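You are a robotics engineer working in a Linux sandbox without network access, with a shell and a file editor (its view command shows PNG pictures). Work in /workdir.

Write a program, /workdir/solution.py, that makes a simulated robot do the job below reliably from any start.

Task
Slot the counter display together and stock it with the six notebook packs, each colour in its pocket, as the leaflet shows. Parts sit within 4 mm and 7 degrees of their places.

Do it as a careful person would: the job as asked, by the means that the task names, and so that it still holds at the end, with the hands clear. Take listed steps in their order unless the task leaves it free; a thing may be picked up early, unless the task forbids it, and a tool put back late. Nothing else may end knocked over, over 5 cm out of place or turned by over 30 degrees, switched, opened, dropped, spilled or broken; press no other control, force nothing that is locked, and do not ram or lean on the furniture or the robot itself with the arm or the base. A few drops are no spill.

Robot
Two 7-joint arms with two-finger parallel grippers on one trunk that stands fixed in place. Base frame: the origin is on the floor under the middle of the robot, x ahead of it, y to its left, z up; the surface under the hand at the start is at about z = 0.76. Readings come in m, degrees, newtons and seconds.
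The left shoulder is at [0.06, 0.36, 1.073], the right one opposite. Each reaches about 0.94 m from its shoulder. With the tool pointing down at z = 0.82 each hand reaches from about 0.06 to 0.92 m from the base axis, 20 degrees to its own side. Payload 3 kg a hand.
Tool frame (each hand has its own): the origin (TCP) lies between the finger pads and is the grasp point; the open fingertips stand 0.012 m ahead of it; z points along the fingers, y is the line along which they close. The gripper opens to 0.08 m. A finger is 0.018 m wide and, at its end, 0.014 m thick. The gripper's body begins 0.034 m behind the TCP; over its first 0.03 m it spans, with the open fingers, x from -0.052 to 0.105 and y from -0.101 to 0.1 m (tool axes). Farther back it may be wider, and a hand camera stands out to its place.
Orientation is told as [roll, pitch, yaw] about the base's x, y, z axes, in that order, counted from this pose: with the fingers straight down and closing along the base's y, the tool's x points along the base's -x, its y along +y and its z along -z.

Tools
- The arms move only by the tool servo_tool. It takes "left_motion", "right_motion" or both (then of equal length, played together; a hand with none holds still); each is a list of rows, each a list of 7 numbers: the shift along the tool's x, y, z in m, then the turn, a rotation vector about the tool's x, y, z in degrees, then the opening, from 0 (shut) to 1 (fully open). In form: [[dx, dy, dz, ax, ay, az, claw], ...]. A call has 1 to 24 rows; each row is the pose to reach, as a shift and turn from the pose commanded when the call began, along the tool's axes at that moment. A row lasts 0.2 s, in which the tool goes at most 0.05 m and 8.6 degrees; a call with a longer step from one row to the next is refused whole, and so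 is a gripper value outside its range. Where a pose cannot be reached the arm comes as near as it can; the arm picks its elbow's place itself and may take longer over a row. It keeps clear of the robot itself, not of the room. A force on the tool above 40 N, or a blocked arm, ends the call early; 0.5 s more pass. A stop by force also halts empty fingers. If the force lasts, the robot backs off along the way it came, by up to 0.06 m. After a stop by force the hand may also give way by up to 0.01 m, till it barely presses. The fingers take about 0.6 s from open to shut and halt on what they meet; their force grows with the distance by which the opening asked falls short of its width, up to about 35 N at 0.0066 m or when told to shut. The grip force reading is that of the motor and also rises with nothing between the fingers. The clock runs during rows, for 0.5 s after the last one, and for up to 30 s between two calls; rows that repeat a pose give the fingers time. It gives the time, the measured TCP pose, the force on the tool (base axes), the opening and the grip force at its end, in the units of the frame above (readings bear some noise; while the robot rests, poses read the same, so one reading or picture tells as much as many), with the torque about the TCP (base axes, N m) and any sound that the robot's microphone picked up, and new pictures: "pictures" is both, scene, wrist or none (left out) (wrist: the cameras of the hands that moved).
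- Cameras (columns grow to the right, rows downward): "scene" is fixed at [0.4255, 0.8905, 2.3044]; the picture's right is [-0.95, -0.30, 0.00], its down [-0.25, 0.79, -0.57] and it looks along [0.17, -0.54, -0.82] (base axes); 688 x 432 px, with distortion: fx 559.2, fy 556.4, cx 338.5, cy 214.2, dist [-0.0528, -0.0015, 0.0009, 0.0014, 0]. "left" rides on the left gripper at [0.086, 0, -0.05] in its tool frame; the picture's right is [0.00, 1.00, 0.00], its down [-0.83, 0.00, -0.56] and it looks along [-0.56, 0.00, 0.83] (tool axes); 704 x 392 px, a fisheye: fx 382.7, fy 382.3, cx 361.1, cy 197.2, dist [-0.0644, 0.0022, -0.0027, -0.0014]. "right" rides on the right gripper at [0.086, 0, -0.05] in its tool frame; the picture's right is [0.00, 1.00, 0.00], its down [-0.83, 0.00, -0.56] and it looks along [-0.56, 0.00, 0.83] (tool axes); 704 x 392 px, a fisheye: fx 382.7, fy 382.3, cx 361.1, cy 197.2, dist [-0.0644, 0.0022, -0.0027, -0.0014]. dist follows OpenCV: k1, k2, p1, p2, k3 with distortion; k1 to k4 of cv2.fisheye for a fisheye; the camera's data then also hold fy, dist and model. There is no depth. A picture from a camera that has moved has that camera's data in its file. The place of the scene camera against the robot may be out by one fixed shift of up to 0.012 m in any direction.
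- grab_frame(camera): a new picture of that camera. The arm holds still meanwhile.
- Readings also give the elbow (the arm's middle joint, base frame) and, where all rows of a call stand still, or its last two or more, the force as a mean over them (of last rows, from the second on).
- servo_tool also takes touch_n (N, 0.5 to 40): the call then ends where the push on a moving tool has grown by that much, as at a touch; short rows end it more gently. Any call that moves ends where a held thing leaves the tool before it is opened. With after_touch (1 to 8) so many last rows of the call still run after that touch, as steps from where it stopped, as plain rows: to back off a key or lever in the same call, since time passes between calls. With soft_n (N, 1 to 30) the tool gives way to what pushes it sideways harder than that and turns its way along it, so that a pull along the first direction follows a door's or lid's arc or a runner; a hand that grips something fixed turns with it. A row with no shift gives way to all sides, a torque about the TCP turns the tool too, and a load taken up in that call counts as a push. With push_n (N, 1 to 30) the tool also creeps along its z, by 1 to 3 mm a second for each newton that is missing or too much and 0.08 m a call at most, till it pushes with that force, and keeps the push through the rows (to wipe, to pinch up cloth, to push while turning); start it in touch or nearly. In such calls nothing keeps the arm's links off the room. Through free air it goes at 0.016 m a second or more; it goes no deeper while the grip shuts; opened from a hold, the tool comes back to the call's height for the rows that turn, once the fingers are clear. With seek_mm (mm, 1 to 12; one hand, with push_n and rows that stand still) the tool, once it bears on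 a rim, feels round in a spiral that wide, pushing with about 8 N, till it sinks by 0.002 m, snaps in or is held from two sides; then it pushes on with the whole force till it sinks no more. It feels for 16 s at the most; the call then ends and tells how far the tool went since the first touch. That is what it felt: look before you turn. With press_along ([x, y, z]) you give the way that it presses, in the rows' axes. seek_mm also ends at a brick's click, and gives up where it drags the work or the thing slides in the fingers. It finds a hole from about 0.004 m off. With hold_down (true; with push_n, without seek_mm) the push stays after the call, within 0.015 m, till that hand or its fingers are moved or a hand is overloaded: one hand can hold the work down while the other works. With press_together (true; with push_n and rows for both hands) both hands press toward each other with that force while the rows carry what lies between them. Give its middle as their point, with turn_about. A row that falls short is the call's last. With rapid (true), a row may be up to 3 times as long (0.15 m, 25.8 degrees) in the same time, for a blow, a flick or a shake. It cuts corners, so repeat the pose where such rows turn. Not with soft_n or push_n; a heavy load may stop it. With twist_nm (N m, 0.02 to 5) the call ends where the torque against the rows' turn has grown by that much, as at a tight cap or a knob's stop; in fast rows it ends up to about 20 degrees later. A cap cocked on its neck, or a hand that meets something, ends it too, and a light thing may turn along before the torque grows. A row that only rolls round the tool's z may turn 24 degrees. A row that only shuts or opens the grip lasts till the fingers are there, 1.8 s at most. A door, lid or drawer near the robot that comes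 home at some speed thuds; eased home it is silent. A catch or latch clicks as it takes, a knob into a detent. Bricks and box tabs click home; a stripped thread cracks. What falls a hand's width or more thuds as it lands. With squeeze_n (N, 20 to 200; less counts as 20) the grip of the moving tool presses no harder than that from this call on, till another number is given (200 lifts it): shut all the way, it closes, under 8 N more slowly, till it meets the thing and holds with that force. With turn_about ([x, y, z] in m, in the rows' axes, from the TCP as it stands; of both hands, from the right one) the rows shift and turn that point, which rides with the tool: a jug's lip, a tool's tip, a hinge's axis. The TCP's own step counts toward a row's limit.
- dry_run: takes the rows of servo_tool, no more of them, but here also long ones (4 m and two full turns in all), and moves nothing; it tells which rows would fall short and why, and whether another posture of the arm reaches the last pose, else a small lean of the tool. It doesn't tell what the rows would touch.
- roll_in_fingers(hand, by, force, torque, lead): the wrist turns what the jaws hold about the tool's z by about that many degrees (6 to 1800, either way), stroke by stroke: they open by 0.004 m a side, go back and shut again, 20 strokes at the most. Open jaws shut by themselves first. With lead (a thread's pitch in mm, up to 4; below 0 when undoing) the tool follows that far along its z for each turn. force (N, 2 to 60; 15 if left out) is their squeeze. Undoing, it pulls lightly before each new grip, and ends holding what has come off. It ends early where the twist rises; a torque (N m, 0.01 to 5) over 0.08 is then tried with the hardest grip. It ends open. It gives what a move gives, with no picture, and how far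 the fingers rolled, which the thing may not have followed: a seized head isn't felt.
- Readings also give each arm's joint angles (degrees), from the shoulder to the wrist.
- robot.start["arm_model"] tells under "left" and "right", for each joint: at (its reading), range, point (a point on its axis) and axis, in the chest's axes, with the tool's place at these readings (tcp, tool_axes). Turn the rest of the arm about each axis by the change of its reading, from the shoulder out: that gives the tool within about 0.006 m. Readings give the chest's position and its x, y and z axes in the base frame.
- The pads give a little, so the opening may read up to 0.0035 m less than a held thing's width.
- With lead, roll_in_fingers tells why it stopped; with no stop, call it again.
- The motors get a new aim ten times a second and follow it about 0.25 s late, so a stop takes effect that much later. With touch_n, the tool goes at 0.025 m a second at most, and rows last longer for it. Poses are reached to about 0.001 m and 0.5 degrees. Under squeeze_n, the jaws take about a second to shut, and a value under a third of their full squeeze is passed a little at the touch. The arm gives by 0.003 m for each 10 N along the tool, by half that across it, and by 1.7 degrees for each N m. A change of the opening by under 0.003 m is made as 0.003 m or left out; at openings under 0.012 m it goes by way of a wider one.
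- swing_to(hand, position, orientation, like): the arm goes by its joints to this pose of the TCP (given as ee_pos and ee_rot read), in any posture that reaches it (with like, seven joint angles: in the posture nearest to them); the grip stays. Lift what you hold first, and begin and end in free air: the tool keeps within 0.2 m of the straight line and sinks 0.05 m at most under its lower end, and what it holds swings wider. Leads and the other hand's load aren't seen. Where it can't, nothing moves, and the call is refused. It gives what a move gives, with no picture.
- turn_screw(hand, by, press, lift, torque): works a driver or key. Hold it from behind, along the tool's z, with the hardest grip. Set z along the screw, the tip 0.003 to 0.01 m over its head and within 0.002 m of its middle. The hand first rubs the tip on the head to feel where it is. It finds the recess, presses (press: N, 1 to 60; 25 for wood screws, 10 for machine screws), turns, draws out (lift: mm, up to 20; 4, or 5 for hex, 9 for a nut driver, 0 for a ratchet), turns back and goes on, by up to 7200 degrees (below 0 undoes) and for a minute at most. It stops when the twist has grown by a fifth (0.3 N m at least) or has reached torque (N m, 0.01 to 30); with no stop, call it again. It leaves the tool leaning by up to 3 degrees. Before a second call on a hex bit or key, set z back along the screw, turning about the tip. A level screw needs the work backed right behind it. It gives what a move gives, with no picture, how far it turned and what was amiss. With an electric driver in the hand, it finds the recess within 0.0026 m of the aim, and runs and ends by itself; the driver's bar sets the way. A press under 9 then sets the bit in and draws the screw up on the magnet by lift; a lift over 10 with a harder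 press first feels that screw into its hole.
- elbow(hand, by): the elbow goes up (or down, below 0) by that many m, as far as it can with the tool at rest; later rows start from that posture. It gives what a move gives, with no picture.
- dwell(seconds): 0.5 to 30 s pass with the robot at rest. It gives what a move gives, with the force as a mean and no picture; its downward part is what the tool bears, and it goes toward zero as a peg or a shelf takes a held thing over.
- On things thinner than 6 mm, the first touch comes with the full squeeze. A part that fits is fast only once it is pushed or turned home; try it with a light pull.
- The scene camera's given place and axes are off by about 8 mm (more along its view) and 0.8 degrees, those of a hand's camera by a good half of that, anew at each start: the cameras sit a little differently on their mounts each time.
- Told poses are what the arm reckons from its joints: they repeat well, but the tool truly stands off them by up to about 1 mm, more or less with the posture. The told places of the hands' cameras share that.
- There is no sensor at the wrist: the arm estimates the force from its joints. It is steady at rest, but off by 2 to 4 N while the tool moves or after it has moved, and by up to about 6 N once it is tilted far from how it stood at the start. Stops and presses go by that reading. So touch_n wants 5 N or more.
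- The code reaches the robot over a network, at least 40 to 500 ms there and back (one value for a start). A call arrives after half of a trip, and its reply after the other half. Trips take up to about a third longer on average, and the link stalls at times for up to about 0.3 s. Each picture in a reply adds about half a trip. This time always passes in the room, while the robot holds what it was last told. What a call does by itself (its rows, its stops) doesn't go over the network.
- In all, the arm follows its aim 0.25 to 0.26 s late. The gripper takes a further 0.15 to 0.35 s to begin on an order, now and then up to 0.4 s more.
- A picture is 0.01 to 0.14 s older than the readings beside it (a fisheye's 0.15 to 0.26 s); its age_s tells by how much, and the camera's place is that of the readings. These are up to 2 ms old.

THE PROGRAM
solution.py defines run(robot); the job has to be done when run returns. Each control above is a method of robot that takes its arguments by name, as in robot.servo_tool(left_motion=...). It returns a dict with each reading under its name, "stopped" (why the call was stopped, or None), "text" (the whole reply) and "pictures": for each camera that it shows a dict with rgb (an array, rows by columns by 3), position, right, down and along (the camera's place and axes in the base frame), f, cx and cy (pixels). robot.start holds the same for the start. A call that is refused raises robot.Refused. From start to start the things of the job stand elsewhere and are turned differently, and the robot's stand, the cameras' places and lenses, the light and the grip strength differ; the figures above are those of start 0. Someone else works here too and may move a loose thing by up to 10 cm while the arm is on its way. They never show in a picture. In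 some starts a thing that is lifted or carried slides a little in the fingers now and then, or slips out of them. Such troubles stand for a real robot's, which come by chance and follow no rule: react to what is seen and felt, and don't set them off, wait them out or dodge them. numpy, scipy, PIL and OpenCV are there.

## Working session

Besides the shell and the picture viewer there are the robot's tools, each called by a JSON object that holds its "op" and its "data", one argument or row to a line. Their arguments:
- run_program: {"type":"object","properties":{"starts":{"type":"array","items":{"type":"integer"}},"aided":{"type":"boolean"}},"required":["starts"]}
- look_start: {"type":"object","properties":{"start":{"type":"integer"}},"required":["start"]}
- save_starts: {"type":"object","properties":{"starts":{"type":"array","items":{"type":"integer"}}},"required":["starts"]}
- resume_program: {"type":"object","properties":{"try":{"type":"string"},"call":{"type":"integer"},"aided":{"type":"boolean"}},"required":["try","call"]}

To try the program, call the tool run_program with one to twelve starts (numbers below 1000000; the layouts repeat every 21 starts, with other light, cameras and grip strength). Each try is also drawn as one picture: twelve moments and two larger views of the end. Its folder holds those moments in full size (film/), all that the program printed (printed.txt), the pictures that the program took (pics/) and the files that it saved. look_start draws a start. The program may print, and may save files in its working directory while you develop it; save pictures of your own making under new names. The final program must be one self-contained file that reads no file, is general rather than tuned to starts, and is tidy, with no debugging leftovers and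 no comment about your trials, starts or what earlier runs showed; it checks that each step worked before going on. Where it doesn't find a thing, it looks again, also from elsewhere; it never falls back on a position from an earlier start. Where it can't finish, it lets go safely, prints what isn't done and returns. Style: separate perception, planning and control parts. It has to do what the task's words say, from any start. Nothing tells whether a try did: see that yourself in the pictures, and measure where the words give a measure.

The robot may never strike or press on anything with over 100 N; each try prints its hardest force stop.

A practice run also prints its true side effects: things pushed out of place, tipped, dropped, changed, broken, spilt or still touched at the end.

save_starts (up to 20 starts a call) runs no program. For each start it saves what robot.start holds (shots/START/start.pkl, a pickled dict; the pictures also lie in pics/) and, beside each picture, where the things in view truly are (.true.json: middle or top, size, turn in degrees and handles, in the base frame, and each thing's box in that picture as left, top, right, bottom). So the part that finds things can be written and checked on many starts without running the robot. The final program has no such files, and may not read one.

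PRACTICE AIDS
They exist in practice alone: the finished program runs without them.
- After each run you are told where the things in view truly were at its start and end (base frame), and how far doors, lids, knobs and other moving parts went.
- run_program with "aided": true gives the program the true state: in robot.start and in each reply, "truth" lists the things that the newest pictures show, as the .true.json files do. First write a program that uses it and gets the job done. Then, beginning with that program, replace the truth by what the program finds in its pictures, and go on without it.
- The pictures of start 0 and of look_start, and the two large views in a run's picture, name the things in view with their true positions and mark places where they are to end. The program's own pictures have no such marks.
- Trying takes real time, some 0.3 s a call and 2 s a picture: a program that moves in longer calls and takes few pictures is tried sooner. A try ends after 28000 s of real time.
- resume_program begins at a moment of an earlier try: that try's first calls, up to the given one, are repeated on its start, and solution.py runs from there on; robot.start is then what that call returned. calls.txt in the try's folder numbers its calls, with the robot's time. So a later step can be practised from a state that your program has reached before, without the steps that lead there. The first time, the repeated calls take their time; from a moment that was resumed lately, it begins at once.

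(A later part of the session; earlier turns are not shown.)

```bash
cd /workdir; cat src/b_perception.py
```

```text
# ======================================================================================
# PERCEPTION
# ======================================================================================

WORK_AREA = ((0.33, 1.08), (-0.68, 0.68))

# How a thing on the table is first spotted: a colour, the heights at which it shows, its blur,
# where on the thing it is, the thing's possible turns, and how far off the spot may be.
ANY_TURN, HALF_TURN, FACING = range(0, 360, 30), range(0, 180, 30), range(-150, -29, 30)
CLUES = {
    "plinth": ("wood", [0.026], 0.045, (0, 0), ANY_TURN, 0.045),
    "board rack": ("navy", [0.09, 0.12], 0.025, (0, 0.06), FACING, 0.06),
    "pack rack": ("cover", [0.1, 0.13], 0.05, (0, 0), FACING, 0.07),
    "post stand": ("wood", [0.15, 0.18, 0.21, 0.24], 0.004, (0.04, 0), ANY_TURN, 0.025),
    "low riser": ("wood", [0.025], 0.012, (0, 0), HALF_TURN, 0.03),
    "tall riser": ("wood", [0.045], 0.012, (0, 0), HALF_TURN, 0.03),
}


def spread_out(image, blur):
    size = 2 * int(blur) + 1
    return cv2.GaussianBlur(cv2.dilate(image, np.ones((size, size))), (0, 0), blur * 0.7)


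def direction_bins(normals):
    """Which of a view's edge maps goes with each direction across an edge."""
    return np.rint(np.arctan2(normals[..., 1], normals[..., 0]) * (View.BINS / np.pi)).astype(np.int32) % View.BINS


class View:
    """One picture of a hand's fisheye camera, with that camera's place."""

    BINS = 8

    def __init__(self, picture, hand, mount, tools, openings):
        self.hand, self.rgb = hand, np.asarray(picture["rgb"])
        axes = np.array([picture["right"], picture["down"], picture["along"]], float).T
        self.told = np.eye(4)
        self.told[:3, :3] = Rotation.from_matrix(axes).as_matrix()
        self.told[:3, 3] = picture["position"]
        self.pose = self.told @ mount
        self.focus = np.array([picture["f"], picture.get("fy", picture["f"])], np.float32)
        self.centre = np.array([picture["cx"], picture["cy"]], np.float32)
        self.dist = [float(k) for k in picture["dist"][:4]]
        self.limit = np.array(self.rgb.shape[1::-1]) - 1
        self.hands = [body for h in HANDS for body in hand_bodies(tools[h], openings[h])
                      if h != hand or body.kind == "fingers"]
        self.image = np.sqrt(cv2.GaussianBlur(self.rgb.astype(np.float32), (0, 0), 0.7) + 12) * 20
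        self.maps = {}

    def project(self, points):
        return self.project_local(apply(inverse(self.pose), points))

    def project_local(self, local):
        radius = np.hypot(local[..., 0], local[..., 1]) + 1e-9
        angle = np.minimum(np.arctan2(radius, local[..., 2]), 1.4)
        a, (k1, k2, k3, k4) = angle * angle, self.dist
        scale = angle * (1 + a * (k1 + a * (k2 + a * (k3 + a * k4)))) / radius
        return local[..., :2] * scale[..., None] * self.focus + self.centre

    def shows(self, pixels, border=5):
        inside = np.all((pixels >= border) & (pixels <= self.limit - border), axis=-1)
        return inside & (np.linalg.norm(pixels - self.centre, axis=-1) < 0.97 * self.focus[0])

    def read(self, image, pixels, *layer):
        """The image's values at the nearest pixels. Maps of bytes stand for values from 0 to 1."""
        at = np.clip(pixels + 0.5, 0, self.limit).astype(np.int32)
        values = image[(*layer, at[..., 1], at[..., 0])]
        return values * np.float32(1 / 255) if image.dtype == np.uint8 else values

    def chroma(self):
        if "chroma" not in self.maps:
            smooth = cv2.GaussianBlur(self.rgb.astype(np.float32), (0, 0), 1.0) + 2
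            sample = smooth[::6, ::6].reshape(-1, 3)
            tint = np.abs(sample / sample.mean(1, keepdims=True) - 1).max(1)
            grey = sample[(tint < 0.13) & (sample[:, 1] > 70)]
            white = np.median(grey, 0) if len(grey) > 100 else np.array([175.0, 180.0, 172.0])
            red, green, blue = cv2.split(smooth / white.astype(np.float32))
            total = red + green + blue
            self.maps["chroma"] = ((red - green) / total, (blue - green) / total, total / 3)
        return self.maps["chroma"]

    def colour_map(self, colour, blur=0.0):
        """How much each pixel has that colour, from 0 to 1."""
        if (colour, blur) not in self.maps:
            if blur:
                result = cv2.GaussianBlur(self.colour_map(colour), (0, 0), blur)
            else:
                a, b, light = self.chroma()
                if colour == "cover":
                    result = np.max([self.colour_map(c) for row in POCKETS for c in row], axis=0)
                else:
                    a0, b0 = COLOURS[colour]
                    width = 0.045 + 0.2 * np.hypot(a0, b0)
                    result = 1 / (1 + (((a - a0) ** 2 + (b - b0) ** 2) / np.float32(width ** 2)) ** 3)
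                    floor = {"white": 0.3, "wood": 0.12}.get(colour, 0.04)
                    result = (255 * result * np.clip(light / floor - 0.5, 0, 1)).astype(np.uint8)
                result[[0, -1]], result[:, [0, -1]] = 0, 0
            self.maps[colour, blur] = result
        return self.maps[colour, blur]

    def edge_maps(self, blur=0.0):
        """For each direction across an edge, how much of such an edge each pixel shows."""
        if ("edges", blur) not in self.maps:
            if blur:
                result = [spread_out(layer, blur) for layer in self.edge_maps()]
            else:
                gx, gy = (cv2.Sobel(self.image, cv2.CV_32F, *d, scale=0.125) for d in ((1, 0), (0, 1)))
                xx, xy, yy = (cv2.GaussianBlur((p * q).sum(2), (0, 0), 0.7)
                              for p, q in ((gx, gx), (gx, gy), (gy, gy)))
                result = []
                for angle in np.arange(self.BINS) * 2 * np.pi / self.BINS:
                    across = (xx - yy) * np.float32(np.cos(angle)) + xy * np.float32(2 * np.sin(angle))
                    across = np.sqrt(np.maximum(across - 0.4 * (xx + yy), 0))
                    result.append((255 * across / (across + 5)).astype(np.uint8))
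            result = np.array(result)
            result[:, [0, -1]], result[:, :, [0, -1]] = 0, 0
            self.maps["edges", blur] = result
        return self.maps["edges", blur]


def free_share(eye, points, body, margin):
    """How much of the way from the eye to each point is free of the body, grown by the margin."""
    to_local = inverse(body.pose)
    start = apply(to_local, eye)
    ray = apply(to_local, points) - start
    ray = 1 / np.where(np.abs(ray) < 1e-9, 1e-9, ray)

    def entry(lows, highs, rays):
        one, two = (lows - margin - start) * rays[:, None], (highs + margin - start) * rays[:, None]
        enter, leave = np.minimum(one, two).max(2), np.maximum(one, two).min(2)
        return np.where((enter < leave) & (enter < 1) & (leave > 0), enter, 1).min(1)

    lows, highs = body.shape.lows, body.shape.highs
    shares = entry(lows.min(0)[None], highs.max(0)[None], ray)
    crossing = shares < 1
    if len(lows) > 1 and crossing.any():
        shares[crossing] = entry(lows, highs, ray[crossing])
    return shares


def hidden(eye, points, body, margin):
    return free_share(eye, points, body, margin) < 1


def in_sight(view, points, others, own=None):
    keep = view.shows(view.project(points))
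    for body in [*view.hands, *others]:
        if keep.any():
            margin = -0.0003 if body is own else 0.002 if body in view.hands else 0.0007
            keep[keep] = ~hidden(view.pose[:3, 3], points[keep], body, margin)
    return keep


class Outline:
    """The points on a body's edges that a view should show."""

    def __init__(self, view, body, scene, most=400):
        self.view, self.body = view, body
        edges = body.shape.edges
        eye = apply(inverse(body.pose), view.pose[:3, 3])
        facing = np.einsum("nkj,nj->nk", edges[:, (2, 4)], eye - edges[:, 0]) > 0
        edges, facing = edges[facing.any(1)], facing[facing.any(1)]
        keep = in_sight(view, apply(body.pose, edges[:, 0]), {*scene, body}, body)
        edges, facing = edges[keep], facing[keep]
        pixels, along, *across = (view.project(apply(body.pose, edges[:, 0] + offset)) for offset in
                                  (0, edges[:, 1] * 1e-3, edges[:, 3] * 0.1, edges[:, 5] * 0.1))
        normals = unit(along - pixels)[:, ::-1] * (1, -1)
        breadth = np.stack([((p - pixels) * normals).sum(1) * 10 for p in across], 1)
        rim = ~facing.all(1)
        inward = np.where(facing[:, 0], breadth[:, 0], breadth[:, 1])
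        normals[inward > 0] *= -1
        keep = (rim | (np.abs(breadth).min(1) > 3.5)) & (np.linalg.norm(along - pixels, axis=1) > 0.25)
        keep = np.flatnonzero(keep)
        if len(keep) > most:
            keep = keep[np.linspace(0, len(keep) - 1, most).astype(int)]
        self.local, self.directions = edges[keep, 0], edges[keep, 1]
        self.normals, self.rim = normals[keep], rim[keep]

    def __len__(self):
        return len(self.local)

    @property
    def points(self):
        return apply(self.body.pose, self.local)

    def match(self, reach):
        """Looks across the edge for it: the pixels found, and how clear each is."""
        view, normals = self.view, self.normals
        pixels = view.project(self.points)
        offsets = np.arange(-reach - 1, reach + 1.01, 0.5)
        line = pixels[:, None] + offsets[:, None] * normals[:, None]
        profile = 0
        for side in (-1.5, 0, 1.5):
            at = (line + side * normals[:, None, ::-1] * (1, -1)).astype(np.float32)
            profile = profile + cv2.remap(view.image, at[..., 0], at[..., 1], cv2.INTER_CUBIC,
                                          borderMode=cv2.BORDER_REPLICATE) / 3
        slope = np.linalg.norm(profile[:, 2:] - profile[:, :-2], axis=2)
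        before, at, after = slope[:, :-2], slope[:, 1:-1], slope[:, 2:]
        offsets, line = offsets[2:-2], line[:, 2:-2]
        merit = np.where((at >= before) & (at > after), at / (at + 10), 0)
        merit = merit * np.exp(-(offsets / reach) ** 2)
        if self.body.colour != "white":
            colour, out = view.colour_map(self.body.colour), 2 * normals[:, None]
            contrast = view.read(colour, line - out) - view.read(colour, line + out)
            merit = merit * np.where(self.rim[:, None], 1 + 0.8 * contrast, 1)
        pick = np.arange(len(self)), merit.argmax(1)
        bend = np.minimum(before[pick] - 2 * at[pick] + after[pick], -1e-6)
        offset = offsets[pick[1]] + np.clip(0.25 * (before[pick] - after[pick]) / bend, -0.5, 0.5)
        clear = np.where(merit[pick] > 0, np.clip((at[pick] - 2.5) / 7, 0, 1), 0)
        return pixels + offset[:, None] * normals, clear

    def edginess(self, pixels, blur=0.0):
        """How much of an edge that runs the expected way the picture shows at those pixels."""
        return self.view.read(self.view.edge_maps(blur), pixels, direction_bins(self.normals))

    def borne_out(self):
        found, _ = self.match(2.5)
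        miss = np.linalg.norm(found - self.view.project(self.points), axis=1)
        return (miss < 1.3) & (self.edginess(found) > 0.25)


def outlines(views, bodies, scene, most=400):
    found = (Outline(view, body, scene, most) for view in views for body in bodies)
    return [outline for outline in found if len(outline)]


def support(views, bodies, scene):
    """The share of the expected edge points that the pictures bear out."""
    good = total = 0
    for outline in outlines(views, bodies, scene):
        good, total = good + outline.borne_out().sum(), total + len(outline)
    return good / (total + 5)


def search(views, bodies, scene, frame, spans, budget=4000, finest=1.5):
    """Moves the bodies as one, within +-spans along and about the frame's axes, to where
    edges and colours fit best. Returns the score of that fit."""
    lines = outlines(views, bodies, scene, max(30, 240 // len(bodies)))
    if sum(map(len, lines)) < 10:
        return 0.0
    spans, to_frame = np.asarray(spans, float), inverse(frame)
    axes = np.flatnonzero(spans)

    def pixels_of(line, steps):
        to_camera = (inverse(line.view.pose) @ frame @ step_pose(steps) @ to_frame).astype(np.float32)
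        local = line.points.astype(np.float32) @ to_camera[:, :3, :3].transpose(0, 2, 1)
        return line.view.project_local(local + to_camera[:, None, :3, 3])

    def score(steps, grain):
        total, blur = np.zeros(len(steps)), grain / 2 if grain > 2 else 0.0
        for line in lines:
            view, pixels = line.view, pixels_of(line, steps)
            total += line.edginess(pixels, blur).sum(1)
            if line.body.colour != "white" or line.body.kind == "pack":
                name = "cover" if line.body.kind == "pack" else line.body.colour
                colour, out = view.colour_map(name, blur), max(2, 0.7 * grain) * line.normals[line.rim]
                inside = view.read(colour, pixels[:, line.rim] - out)
                outside = view.read(colour, pixels[:, line.rim] + out)
                total += (inside - 0.7 * outside).sum(1) * (0.3 if name == "cover" else 0.8)
        return total / (sum(map(len, lines)) + 15)

    probe = np.vstack([np.zeros(6), np.diag(spans * 0.01)[axes]])
    moved = np.concatenate([((p[1:] - p[0]) * line.normals).sum(2) for line in lines
                            for p in [pixels_of(line, probe)]], axis=1)
    range_px = np.percentile(np.abs(moved), 85, axis=1) * 100
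    grain = finest
    while np.prod(2 * np.ceil(range_px / grain) + 1) > budget:
        grain *= 2
    counts = np.maximum(np.ceil(range_px / grain), 1).astype(int)
    stride = spans[axes] / counts

    def grid(ranges):
        steps = np.zeros((int(np.prod([len(r) for r in ranges])), 6))
        steps[:, axes] = np.array(list(itertools.product(*ranges))) * stride
        return steps

    steps = grid([range(-n, n + 1) for n in counts])
    while True:
        scores = score(steps, grain)
        best = np.argsort(-scores)[:24]
        if grain <= finest:
            break
        grain, stride = grain / 2, stride / 2
        steps = (steps[best, None] + grid([(-1, 0, 1)] * len(axes))).reshape(-1, 6)
        steps = np.unique(steps.round(7), axis=0)
    move_bodies(bodies, frame @ step_pose(steps[best[0]]) @ to_frame)
    return float(scores[best[0]])


class Freedom:
    """Six unknowns of a fit: bodies move together in a frame, or views each in their own.
    The spread says how far along and about each axis they are expected to move."""

    def __init__(self, members, spread, frame=None):
        self.members, self.frame, self.moved = list(members), frame, np.zeros(6)
        self.spread = np.maximum(np.asarray(spread, float), [1e-6] * 3 + [1e-4] * 3)

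    def slopes(self, line, points, gradient):
        """How the points' distances across their edges change with the six unknowns."""
        if line.body in self.members:
            frame, sign = self.frame, 1
        elif line.view in self.members:
            frame, sign = line.view.pose, -1
        else:
            return np.zeros((len(points), 6))
        turning = np.cross(points - frame[:3, 3], gradient) * np.pi / 180
        return sign * np.hstack([gradient @ frame[:3, :3], turning @ frame[:3, :3]])

    def move(self, step):
        self.moved += step
        if self.frame is None:
            for view in self.members:
                view.pose = view.pose @ step_pose(step)
        else:
            move_bodies(self.members, self.frame @ step_pose(step) @ inverse(self.frame))
            self.frame = rigid(self.frame @ step_pose(step))


def refine(views, bodies, scene, freedoms, reaches=(4, 2.5, 2)):
    """Robust least squares on the distances between expected and seen edges.
    Returns the spread that is left in each freedom's unknowns."""
    spread = np.concatenate([freedom.spread for freedom in freedoms])
    normal = np.eye(len(spread))
    for reach in reaches:
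        lines = outlines(views, bodies, scene)
        matches = [line.match(reach) for line in lines]
        for _ in range(3):
            normal = np.eye(len(spread))
            pull = -np.concatenate([freedom.moved for freedom in freedoms]) / spread
            for line, (found, clear) in zip(lines, matches):
                points = line.points
                pixels = line.view.project(points + np.vstack([np.zeros(3), np.eye(3) * 1e-5])[:, None])
                gradient = ((pixels[1:] - pixels[0]) * line.normals).sum(2).T * 1e5
                miss = ((found - pixels[0]) * line.normals).sum(1)
                slopes = np.hstack([f.slopes(line, points, gradient) for f in freedoms]) * spread
                weight = clear / (1 + (miss / (0.3 * reach)) ** 2)
                normal += slopes.T @ (slopes * weight[:, None])
                pull += slopes.T @ (weight * miss)
            step = np.linalg.solve(normal, pull) * spread
            for freedom, part in zip(freedoms, step.reshape(-1, 6)):
                freedom.move(part)
    return (np.sqrt(np.diag(np.linalg.inv(normal))) * spread).reshape(-1, 6)


def fit_near(views, part, beside, scene, frame, spans, freedoms):
    """Refines a part, with the bodies beside it, from where it should be and from the best place
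    within the spans. The second has to fit clearly better. Returns the support of the chosen fit."""
    movable = [part, *beside, *views]
    start, fits = [thing.pose for thing in movable], []
    for searching in (False, True):
        for thing, place in zip(movable, start):
            thing.pose = place
        if searching:
            search(views, [part], scene, frame, spans, budget=2500)
        refine(views, [part, *beside], scene, freedoms())
        fits.append((support(views, [part], scene) + 0.06 * (not searching), [thing.pose for thing in movable]))
    fit, places = max(fits, key=lambda result: result[0])
    for thing, place in zip(movable, places):
        thing.pose = place
    return fit


def on_table(bodies, shift=0.02, turn=10.0):
    """The freedom of bodies that stand on the table with the first of them."""
    return Freedom(bodies, [shift, shift, 0, 0, 0, turn], pose(bodies[0].middle))


def unsteady(views, shift=0.0005, turn=0.1):
    """The freedoms of cameras that truly stand a little off their told places."""
    return [Freedom([view], [shift] * 3 + [turn] * 3) for view in views]


def colour_peaks(views, colour, heights, blur, scene, most):
    """Places on the table over which the views show that colour at those heights."""
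    cell = 0.005
    x, y = np.meshgrid(np.arange(*WORK_AREA[0], cell), np.arange(*WORK_AREA[1], cell), indexing="ij")
    total, count = np.zeros(x.size), np.zeros(x.size)
    for view, height in itertools.product(views, heights):
        points = np.stack([x.ravel(), y.ravel(), np.full(x.size, TABLE_Z + height)], -1)
        seen = in_sight(view, points, [])
        shown = seen * view.read(view.colour_map(colour), view.project(points))
        lit = np.flatnonzero(shown > 0.1)
        beyond = view.pose[:3, 3] + 1.5 * unit(points[lit] - view.pose[:3, 3])
        for body in scene:
            explained = lit[hidden(view.pose[:3, 3], beyond, body, 0.004)]
            seen[explained], shown[explained] = False, 0
        total, count = total + shown, count + seen
    level = total / np.maximum(count, 0.5 + len(heights) / 2)
    level = cv2.GaussianBlur(level.reshape(x.shape), (0, 0), blur / cell)
    peaks = []
    while len(peaks) < most and level.max() > 0.12:
        at = np.unravel_index(level.argmax(), level.shape)
        peaks.append(np.array([x[at], y[at], TABLE_Z]))
        level[np.hypot(x - x[at], y - y[at]) < 0.02 + 2 * blur] = 0
    return peaks


def hunt(views, bodies, scene, starts, shift, turn):
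    """Tries the first body, with the others on it, near each start pose and leaves it at the best."""
    def search_from(start, spans, **options):
        place_bodies(bodies, start)
        return search(views, bodies, [*scene, *bodies], start, spans, **options), bodies[0].pose

    found = [search_from(start, [shift, shift, 0, 0, 0, turn], budget=600, finest=5.0) for start in starts]
    found.sort(key=lambda result: -result[0])
    found = [search_from(start, [0.01, 0.01, 0, 0, 0, 5], budget=600) for _, start in found[:5]]
    if not found:
        return 0.0
    score, best = max(found, key=lambda result: result[0])
    place_bodies(bodies, best)
    refine(views, bodies, [*scene, *bodies], [on_table(bodies), *unsteady(views, 0.001, 0.2)])
    return score


def find(views, bodies, scene):
    """Looks for a thing that stands on the table, with what it holds, by its colour and then by
    its edges. Tells how well it fits."""
    colour, heights, blur, offset, yaws, shift = CLUES[bodies[0].kind]
    peaks = colour_peaks(views, colour, heights, blur, scene, 3)
    starts = [pose(peak, yaw) @ pose(-np.array([*offset, 0])) for peak in peaks for yaw in yaws]
    return hunt(views, bodies, scene, starts, shift, 15)


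def find_loose(views, kinds, scene):
    """The best fitting loose thing of one of these kinds that is not yet part of the scene."""
    found = [(find(views, [body], scene), body) for body in (Body(kind, np.eye(4)) for kind in sorted(kinds))]
    found = [(score, body) for score, body in found if support(views, [body], scene) > 0.55]
    return max(found, key=lambda result: result[0])[1] if found else None


def pack_colours(views, packs, scene):
    """The colour of each pack's front cover; each colour is given once."""
    names = [name for row in POCKETS for name in row]
    cover = np.array([[x, -0.0152, z] for x in np.linspace(-0.03, 0.035, 9) for z in np.linspace(0.05, 0.138, 12)])
    misfit = np.ones((len(packs), len(names)))
    for row, pack in enumerate(packs):
        points, tints = apply(pack.pose, cover), []
        for view in views:
            pixels = view.project(points[in_sight(view, points, scene, pack)])
            tints.extend(np.transpose([view.read(channel, pixels) for channel in view.chroma()[:2]]))
        if tints:
            misfit[row] = np.linalg.norm(np.median(tints, 0) - [COLOURS[name] for name in names], axis=1)
    _, columns = linear_sum_assignment(misfit ** 2)
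    return [names[column] for column in columns]
```

```bash
cd /workdir; cat src/bb_search.py; cat dev/L.sh; cat dev/ev.sh; cat build.py; ls dev
```

```text
# ---- A part that has fallen may lie in any pose. Straight edges that the known things do not
# explain are matched between views, and the part's own edges are laid along them.

FALLEN_FIT = 0.62


class Sketch:
    """The unexplained straight edges of a view, as a pinhole camera in its place would draw them."""

    FOCUS, SIZE, COARSE = 380.0, np.array([920, 480]), 4

    def __init__(self, view, scene, colours):
        self.pose, self.eye = view.pose, view.pose[:3, 3]
        rays = self.rays(np.moveaxis(np.mgrid[:self.SIZE[0], :self.SIZE[1]], 0, -1).swapaxes(0, 1))
        pixels = view.project_local(rays).astype(np.float32)
        image, colour = (cv2.remap(source, pixels[..., 0], pixels[..., 1], cv2.INTER_LINEAR, borderMode=cv2.BORDER_REPLICATE)
                         for source in (view.image, np.max([view.colour_map(name) for name in colours], axis=0)))
        self.colour = cv2.dilate(colour, np.ones((7, 7)))
        coarse = np.s_[self.COARSE // 2::self.COARSE, self.COARSE // 2::self.COARSE]
        self.depth = self.depth_of(rays[coarse], [*scene, TABLE], 0.0)
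        self.depth[~view.shows(pixels[coarse]) | (self.depth_of(rays[coarse], view.hands, 0.003) < 1)] = 0
        self.depth = np.where(self.depth > 0, cv2.dilate(self.depth, np.ones((3, 3))), 0)
        self.depth[[0, -1]], self.depth[:, [0, -1]] = 0, 0
        known = self.draw(np.concatenate([np.zeros((0, 2, 2)), *(
            self.strokes(outline) for outline in outlines([view], scene, scene, 2000))]), 0.9)
        known = np.array([cv2.dilate(layer, np.ones((5, 5))) for layer in known])
        segments = self.detect(image)
        points = segments[:, :1] + np.linspace(0.05, 0.95, 10)[:, None] * np.diff(segments, axis=1)
        fresh = ~self.look_up(known, points, self.bins_of(segments)[:, None]).astype(bool) & (self.depth_at(points) > 0)
        self.segments = segments[fresh.mean(1) > 0.35]
        edges = np.array([spread_out(layer, 2.5) for layer in self.draw(self.segments, 0.75)])
        self.edges = np.array([cv2.subtract(layer, cv2.subtract(cv2.blur(layer, (41, 41)), 45)) for layer in edges])

    def rays(self, pixels):
        flat = (pixels - self.SIZE / 2) / self.FOCUS
        return np.concatenate([flat, np.ones_like(flat[..., :1])], -1).astype(np.float32)

    def pixels(self, local):
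        return local[..., :2] * (np.float32(self.FOCUS) / np.maximum(local[..., 2:], 0.01)) + np.float32(self.SIZE / 2)

    def depth_of(self, rays, bodies, margin):
        ends = apply(self.pose, rays.reshape(-1, 3))
        shares = np.min([free_share(self.eye, ends, body, margin) for body in bodies], axis=0)
        return shares.reshape(rays.shape[:2]).astype(np.float32)

    def look_up(self, image, pixels, *layer):
        at = np.clip(pixels + 0.5, 0, np.array(image.shape[:-3:-1], np.float32) - 1).astype(np.int32)
        return image[(*layer, at[..., 1], at[..., 0])]

    def depth_at(self, pixels):
        return self.look_up(self.depth, pixels / self.COARSE - 0.5)

    def strokes(self, outline):
        """An outline's points as short segments."""
        half = outline.directions @ outline.body.pose[:3, :3].T * Shape.SPACING / 2
        return self.pixels(apply(inverse(self.pose), np.stack([outline.points - half, outline.points + half], 1)))

    @staticmethod
    def bins_of(segments):
        return direction_bins((segments[:, 1] - segments[:, 0])[:, ::-1] * (1, -1))

    def draw(self, segments, spread):
        """Edge maps that show the segments, each in the layers near to its direction."""
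        along = segments[:, 1] - segments[:, 0]
        turns = np.arctan2(-along[:, 0], along[:, 1]) * View.BINS / np.pi
        layers = np.zeros((View.BINS, *self.SIZE[::-1]), np.uint8)
        for index, layer in enumerate(layers):
            chosen = segments[np.abs(wrap(turns - index, View.BINS)) < spread]
            cv2.polylines(layer, list(np.rint(chosen).astype(np.int32)), False, 255)
        return layers

    @staticmethod
    def detect(image):
        """The straight edges of brightness and of colour, the longest first."""
        red, green, blue = cv2.split(image)
        detector = cv2.createLineSegmentDetector(cv2.LSD_REFINE_STD, 0.8, 0.6, 0.8)
        found = [detector.detect(np.clip(channel, 0, 255).astype(np.uint8))[0]
                 for channel in ((red + green + blue) / 3 - 70, 128 + (red - blue) / 2, 128 + (red - green) / 2)]
        segments = np.concatenate([np.zeros((0, 1, 4)), *(part for part in found if part is not None)]).reshape(-1, 2, 2)
        lengths = np.linalg.norm(segments[:, 1] - segments[:, 0], axis=1)
        return segments[np.argsort(-lengths)[:np.sum(lengths > 11)]]

    def evidence(self, local, directions):
        """For points on edges, in the camera's frame: how well each is drawn, and whether it is in sight."""
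        pixels = self.pixels(local)
        normals = local[..., (1, 2)] * directions[..., (2, 0)] - local[..., (2, 0)] * directions[..., (1, 2)]
        drawn = self.look_up(self.edges, pixels, direction_bins(normals)) * np.float32(1 / 255)
        return drawn, (local[..., 2] > 0.05) & (local[..., 2] < self.depth_at(pixels) + 0.006)

    def score(self, edges, poses):
        """For each pose of a shape, how well its edge points are drawn, less the wrong colour beside them."""
        to_camera = (inverse(self.pose) @ poses).astype(np.float32)
        turns, shifts, edges = to_camera[:, :3, :3], to_camera[:, None, :3, 3], edges.astype(np.float32)
        eyes = -(shifts @ turns)[:, 0]
        first, second = (eyes @ edges[:, k].T > (edges[:, k] * edges[:, 0]).sum(1) for k in (2, 4))
        turns = turns.transpose(0, 2, 1)
        drawn, seen = self.evidence(edges[:, 0] @ turns + shifts, edges[:, 1] @ turns)
        inside = edges[:, 0] + edges[:, 3] * np.minimum(0.5, 0.01 / np.linalg.norm(edges[:, 3], axis=1))[:, None]
        wrong = 1 - self.look_up(self.colour, self.pixels(inside @ turns + shifts)) * np.float32(1 / 255)
        return (seen * ((first | second) * (drawn - 0.25) - 0.6 * first * wrong)).mean(1)


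def edges_in_space(sketches, near, most):
    """The straight edges that several sketches agree on, each as its two ends, the clearest first."""
    planes = []
    for sketch in sketches:
        rays = sketch.rays(sketch.segments[:250]) @ sketch.pose[:3, :3].T
        planes.append((sketch.eye, rays, unit(np.cross(rays[:, 0], rays[:, 1]))))
    lines = []
    for (eye_a, rays_a, normals_a), (eye_b, rays_b, normals_b) in itertools.combinations(planes, 2):
        a, b = np.nonzero(np.abs(normals_a @ normals_b.T) < np.cos(np.radians(8)))
        ends = [eye + rays * ((normals @ (other - eye))[:, None, None] / (rays @ normals[..., None] + 1e-12))
                for eye, other, rays, normals in ((eye_a, eye_b, rays_a[a], normals_b[b]),
                                                  (eye_b, eye_a, rays_b[b], normals_a[a]))]
        along = unit(np.cross(normals_a[a], normals_b[b]))
        spans = np.sort([(end @ along[..., None])[..., 0] for end in ends], axis=2)
        shared = np.stack([spans[..., 0].max(0), spans[..., 1].min(0)], 1)
        ends = ends[0][:, :1] + (shared - (ends[0][:, 0] * along).sum(1, keepdims=True))[..., None] * along[:, None]
        length = shared[:, 1] - shared[:, 0]
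        inside = (np.linalg.norm((ends - near)[..., :2], axis=2) < 0.4) & (np.abs(ends[..., 2] - TABLE_Z - 0.165) < 0.17)
        lines.append(ends[inside.all(1) & (length > 0.015) & (length > 0.25 * np.ptp(spans, axis=(0, 2)))])
    lines = np.concatenate(lines)
    points = lines[:, :1] + np.linspace(0.05, 0.95, 8)[:, None] * np.diff(lines, axis=1)
    votes = 0
    for sketch in sketches:
        drawn, seen = sketch.evidence(apply(inverse(sketch.pose), points), np.diff(lines, axis=1) @ sketch.pose[:3, :3])
        votes = votes + ((drawn - 0.25) * seen).mean(1)
    lines = lines[np.argsort(-np.maximum(votes - 0.8, 0) * np.sqrt(np.linalg.norm(lines[:, 1] - lines[:, 0], axis=1)))]
    return distinct_lines(lines, most)


def distinct_lines(lines, most):
    """The first of the lines, leaving out those that run along an earlier one."""
    chosen = []
    while len(lines) and len(chosen) < most:
        chosen.append(lines[0])
        off = np.linalg.norm(np.cross(lines - lines[0, 0], unit(lines[0, 1] - lines[0, 0])), axis=2)
        lines = lines[off.max(1) > 0.0045]
    return chosen


def line_frame(line):
    """A frame in the middle of a line, with its x along it; and the line's length."""
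    start, end = line
    frame = pose((start + end) / 2)
    frame[:3, :3] = Rotation.align_vectors([unit(end - start)], [EX])[0].as_matrix()
    return frame, np.linalg.norm(end - start)


def poses_along(shape, line):
    """The poses in which one of the shape's long edges runs along the line, clear of the table."""
    frame, length = line_frame(line)
    own = np.array(sorted(shape.lines, key=lambda ends: -np.linalg.norm(ends[1] - ends[0])))
    corners, poses = np.c_[shape.corners, np.ones(len(shape.corners))], [np.zeros((0, 4, 4))]
    for edge, own_length in map(line_frame, distinct_lines(own, 8)):
        if own_length > max(length - 0.03, 0.04):
            radius = np.linalg.norm(apply(inverse(edge), shape.corners)[:, 1:], axis=1).max()
            slack = abs(own_length - length) / 2 + 0.004
            slides, rolls = np.meshgrid(np.linspace(-slack, slack, int(slack / 0.004) + 2),
                                        np.linspace(0, 360, int(radius / 0.0013) + 4, endpoint=False))
            steps = step_pose(np.c_[slides.ravel(), np.zeros((slides.size, 2)), rolls.ravel(), np.zeros((slides.size, 2))])
            poses += [frame @ steps @ pose(yaw=yaw) @ inverse(edge) for yaw in (0, 180)]
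    poses = np.concatenate(poses)
    return poses[(poses[:, 2] @ corners.T).min(1) > TABLE_Z - 0.006]


def distinct_poses(shape, poses, scores, most):
    """The best poses, leaving out those that are close to a better one."""
    poses, chosen = poses[np.argsort(-scores)], []
    corners = np.c_[shape.corners, np.ones(len(shape.corners))].T
    while len(poses) and len(chosen) < most:
        chosen.append(poses[0])
        poses = poses[np.abs((poses - poses[0]) @ corners).max((1, 2)) > 0.008]
    return chosen


def likely_poses(sketches, shape, near, most):
    """The poses of the shape that the sketches bear out best."""
    def scores(poses, points):
        edges = shape.edges[np.linspace(0, len(shape.edges) - 1, points).astype(int)]
        return np.concatenate([sum(sketch.score(edges, poses[i:i + 2000]) for sketch in sketches)
                               for i in range(0, len(poses), 2000)])

    def polish(place):
        middle, sway = pose(shape.middle), np.r_[[0.003] * 3, np.degrees(0.006 / np.hypot(*shape.size[[[1, 2, 0], [2, 0, 1]]]))]
        for scale in (1.5, 1, 0.7, 0.4):
            steps = np.vstack([np.zeros(6), scale * sway * random.normal(size=(100, 6)) * (random.random((100, 6)) < 0.5)])
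            poses = place @ middle @ step_pose(steps) @ inverse(middle)
            place = poses[scores(poses, 90).argmax()]
        return place

    random, found = np.random.default_rng(0), []
    for line in edges_in_space(sketches, near, 16):
        poses = poses_along(shape, line)
        if len(poses):
            best = poses[np.argsort(-scores(poses, 28))[:150]]
            found += distinct_poses(shape, best, scores(best, 120), 2)
    for count in (12, most):
        if found:
            poses = np.array([place @ turn for place in found for turn in half_turns(shape)])
            found = [polish(place) for place in distinct_poses(shape, poses, scores(poses, 150), 2 * count)]
            found = distinct_poses(shape, np.array(found), scores(np.array(found), 200), count)
    return found


def colours_of(part):
    if part.kind == "pack":
        return "white", part.name.split()[0]
    return (part.colour, "red") if part.kind in PRINTED else (part.colour,)


def print_shown(views, part, scene):
    """How much redder the part is where its front bears red words than on the rest of its faces."""
    levels = []
    for view in views:
        front = apply(inverse(part.pose), view.pose[:3, 3])[1] < 0
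        face = [[x, (-1 if front else 1) * 0.0021, z * part.shape.size[2]]
                for x in np.linspace(-0.1, 0.1, 40) for z in np.linspace(0.4, 0.65, 6)]
        points = apply(part.pose, face)
        seen = in_sight(view, points, scene, part)
        words = front & (np.array(face)[seen, 0] > PRINTED[part.kind])
        levels.extend(np.where(words, 1, -1) * view.read(view.colour_map("red"), view.project(points[seen])))
    return np.sum(levels) / (len(levels) + 20)


def right_way_round(views, part, scene, last):
    """Of the poses in which the part has the same outline, the one that its print and its last
    pose speak for. A riser has no top or front of its own."""
    place, merits = part.pose, []
    options = [place @ turn for turn in same_outline(part.shape)]
    for part.pose in options:
        along = 2 if part.kind == "post" else 0
        merit = part.pose[:3, along] @ last[:3, along] + (4 if "riser" in part.kind else 0.1) * part.pose[2, 2]
        merits.append(merit + (30 * print_shown(views, part, scene) if part.kind in PRINTED else 0))
    return options[int(np.argmax(merits))]


def find_fallen(views, part, scene, near):
    """Looks for a part in any pose, near that point or in one of its homes. Tells whether it was found."""
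    sketches, fits, last = [Sketch(view, scene, colours_of(part)) for view in views], [], part.pose
    middle = pose(part.shape.middle)
    for part.pose in [*part.homes, *likely_poses(sketches, part.shape, near, 8)]:
        refine(views, [part], scene, [Freedom([part], [0.004] * 3 + [4] * 3, part.pose @ middle)], (5, 3, 2))
        drawn = sum(sketch.score(part.shape.edges, part.pose[None])[0] for sketch in sketches) / len(views)
        room, fit = room_for(part, part.pose, [*scene, TABLE])[0], support(views, [part], scene)
        fits.append((fit + drawn - 50 * max(0, abs(room) - 0.0025), part.pose))
    merit, part.pose = max(fits, key=lambda result: result[0], default=(0, last))
    part.pose = right_way_round(views, part, scene, last) if merit >= FALLEN_FIT else last
    return merit >= FALLEN_FIT
# usage: L.sh RUN START from to [width]
awk -v a=$3 -v b=$4 '{n=substr($0,2,4)+0} n>=a && n<=b' /workdir/runs/$1_start$2/log.txt | sed 's/  */ /g; s/servo_tool //; s/touch_n/t/; s/(the readings are from after the stop)//' | cut -c1-${5:-200}
# usage: ev.sh RUNPREFIX [width]  -> notable events of each start
for d in /workdir/runs/$1_*; do echo "## $(basename $d)"; grep -E "RECOVER|SLIP|FAIL|EXC|Error|Trouble:|limit|again|False|nudge|end;|DEV|GAVE|LOST|FOUND" $d/log.txt | sed 's/  */ /g; s/servo_tool //; s/the commanded pose is now the measured one//' | cut -c1-${2:-170}; done
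#!/usr/bin/env python3
"""build.py final | build.py [key=value ...] [state=runs/.../state_xxx.pkl]"""
import sys, glob, base64, zlib, re
src = ''.join(open(f).read() for f in sorted(glob.glob('/workdir/src/[a-e]*_*.py')))
if sys.argv[1:] != ['final']:
    cfg = {}; exp = ''
    for a in sys.argv[1:]:
        k, v = a.split('=')
        if k == 'state':
            cfg['state'] = base64.b64encode(zlib.compress(open(v, 'rb').read())).decode()
            cfg['call'] = int(re.search(r'state_(\d+)', v).group(1)); cfg['skip'] = re.search(r'state_\d+_(survey|bring_plinth|calibrate|fit|lost)', v).group(1).replace('lost', 'fit'); print('resume at call', cfg['call'])
        elif k == 'exp': exp = open(v).read()
        else: cfg[k] = eval(v)
    src += open('/workdir/dev/tail.py').read().replace('__HOOKS__', open('/workdir/dev/hooks.py').read()).replace('__CFG__', repr(cfg)) + exp
compile(src, 'solution.py', 'exec')
open('/workdir/solution.py', 'w').write(src)
print(len(src.splitlines()), 'lines')
L.sh
base.py
c1.py
c2.py
c3.py
c4.py
cover.py
dbg2.py
dbg3.py
dbg4.py
dbg5.py
dbg_carry.py
ev.sh
fk.py
h1.py
h2.py
h3.py
he0_left.npy
he0_right.npy
hooks.py
last.sh
lay.py
layouts.pkl
lib.py
m1.py
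m2.py
m3.py
m4.py
m5.py
m6.py
m7.py
meas.py
mini.py
paper.py
pfit.py
pic.py
pp.sh
s2.py
show.py
slips.py
sub.py
survey_old.py
t1.py
t10.py
t11.py
t12.py
t13.py
t14.py
t2.py
t20.py
t3.py
t4.py
t5.py
t6.py
t7.py
t8.py
t9.py
tail.py
why.py
x_board.py
x_down.py
x_drop.py
x_grip.py
x_press.py
x_turn.py
```

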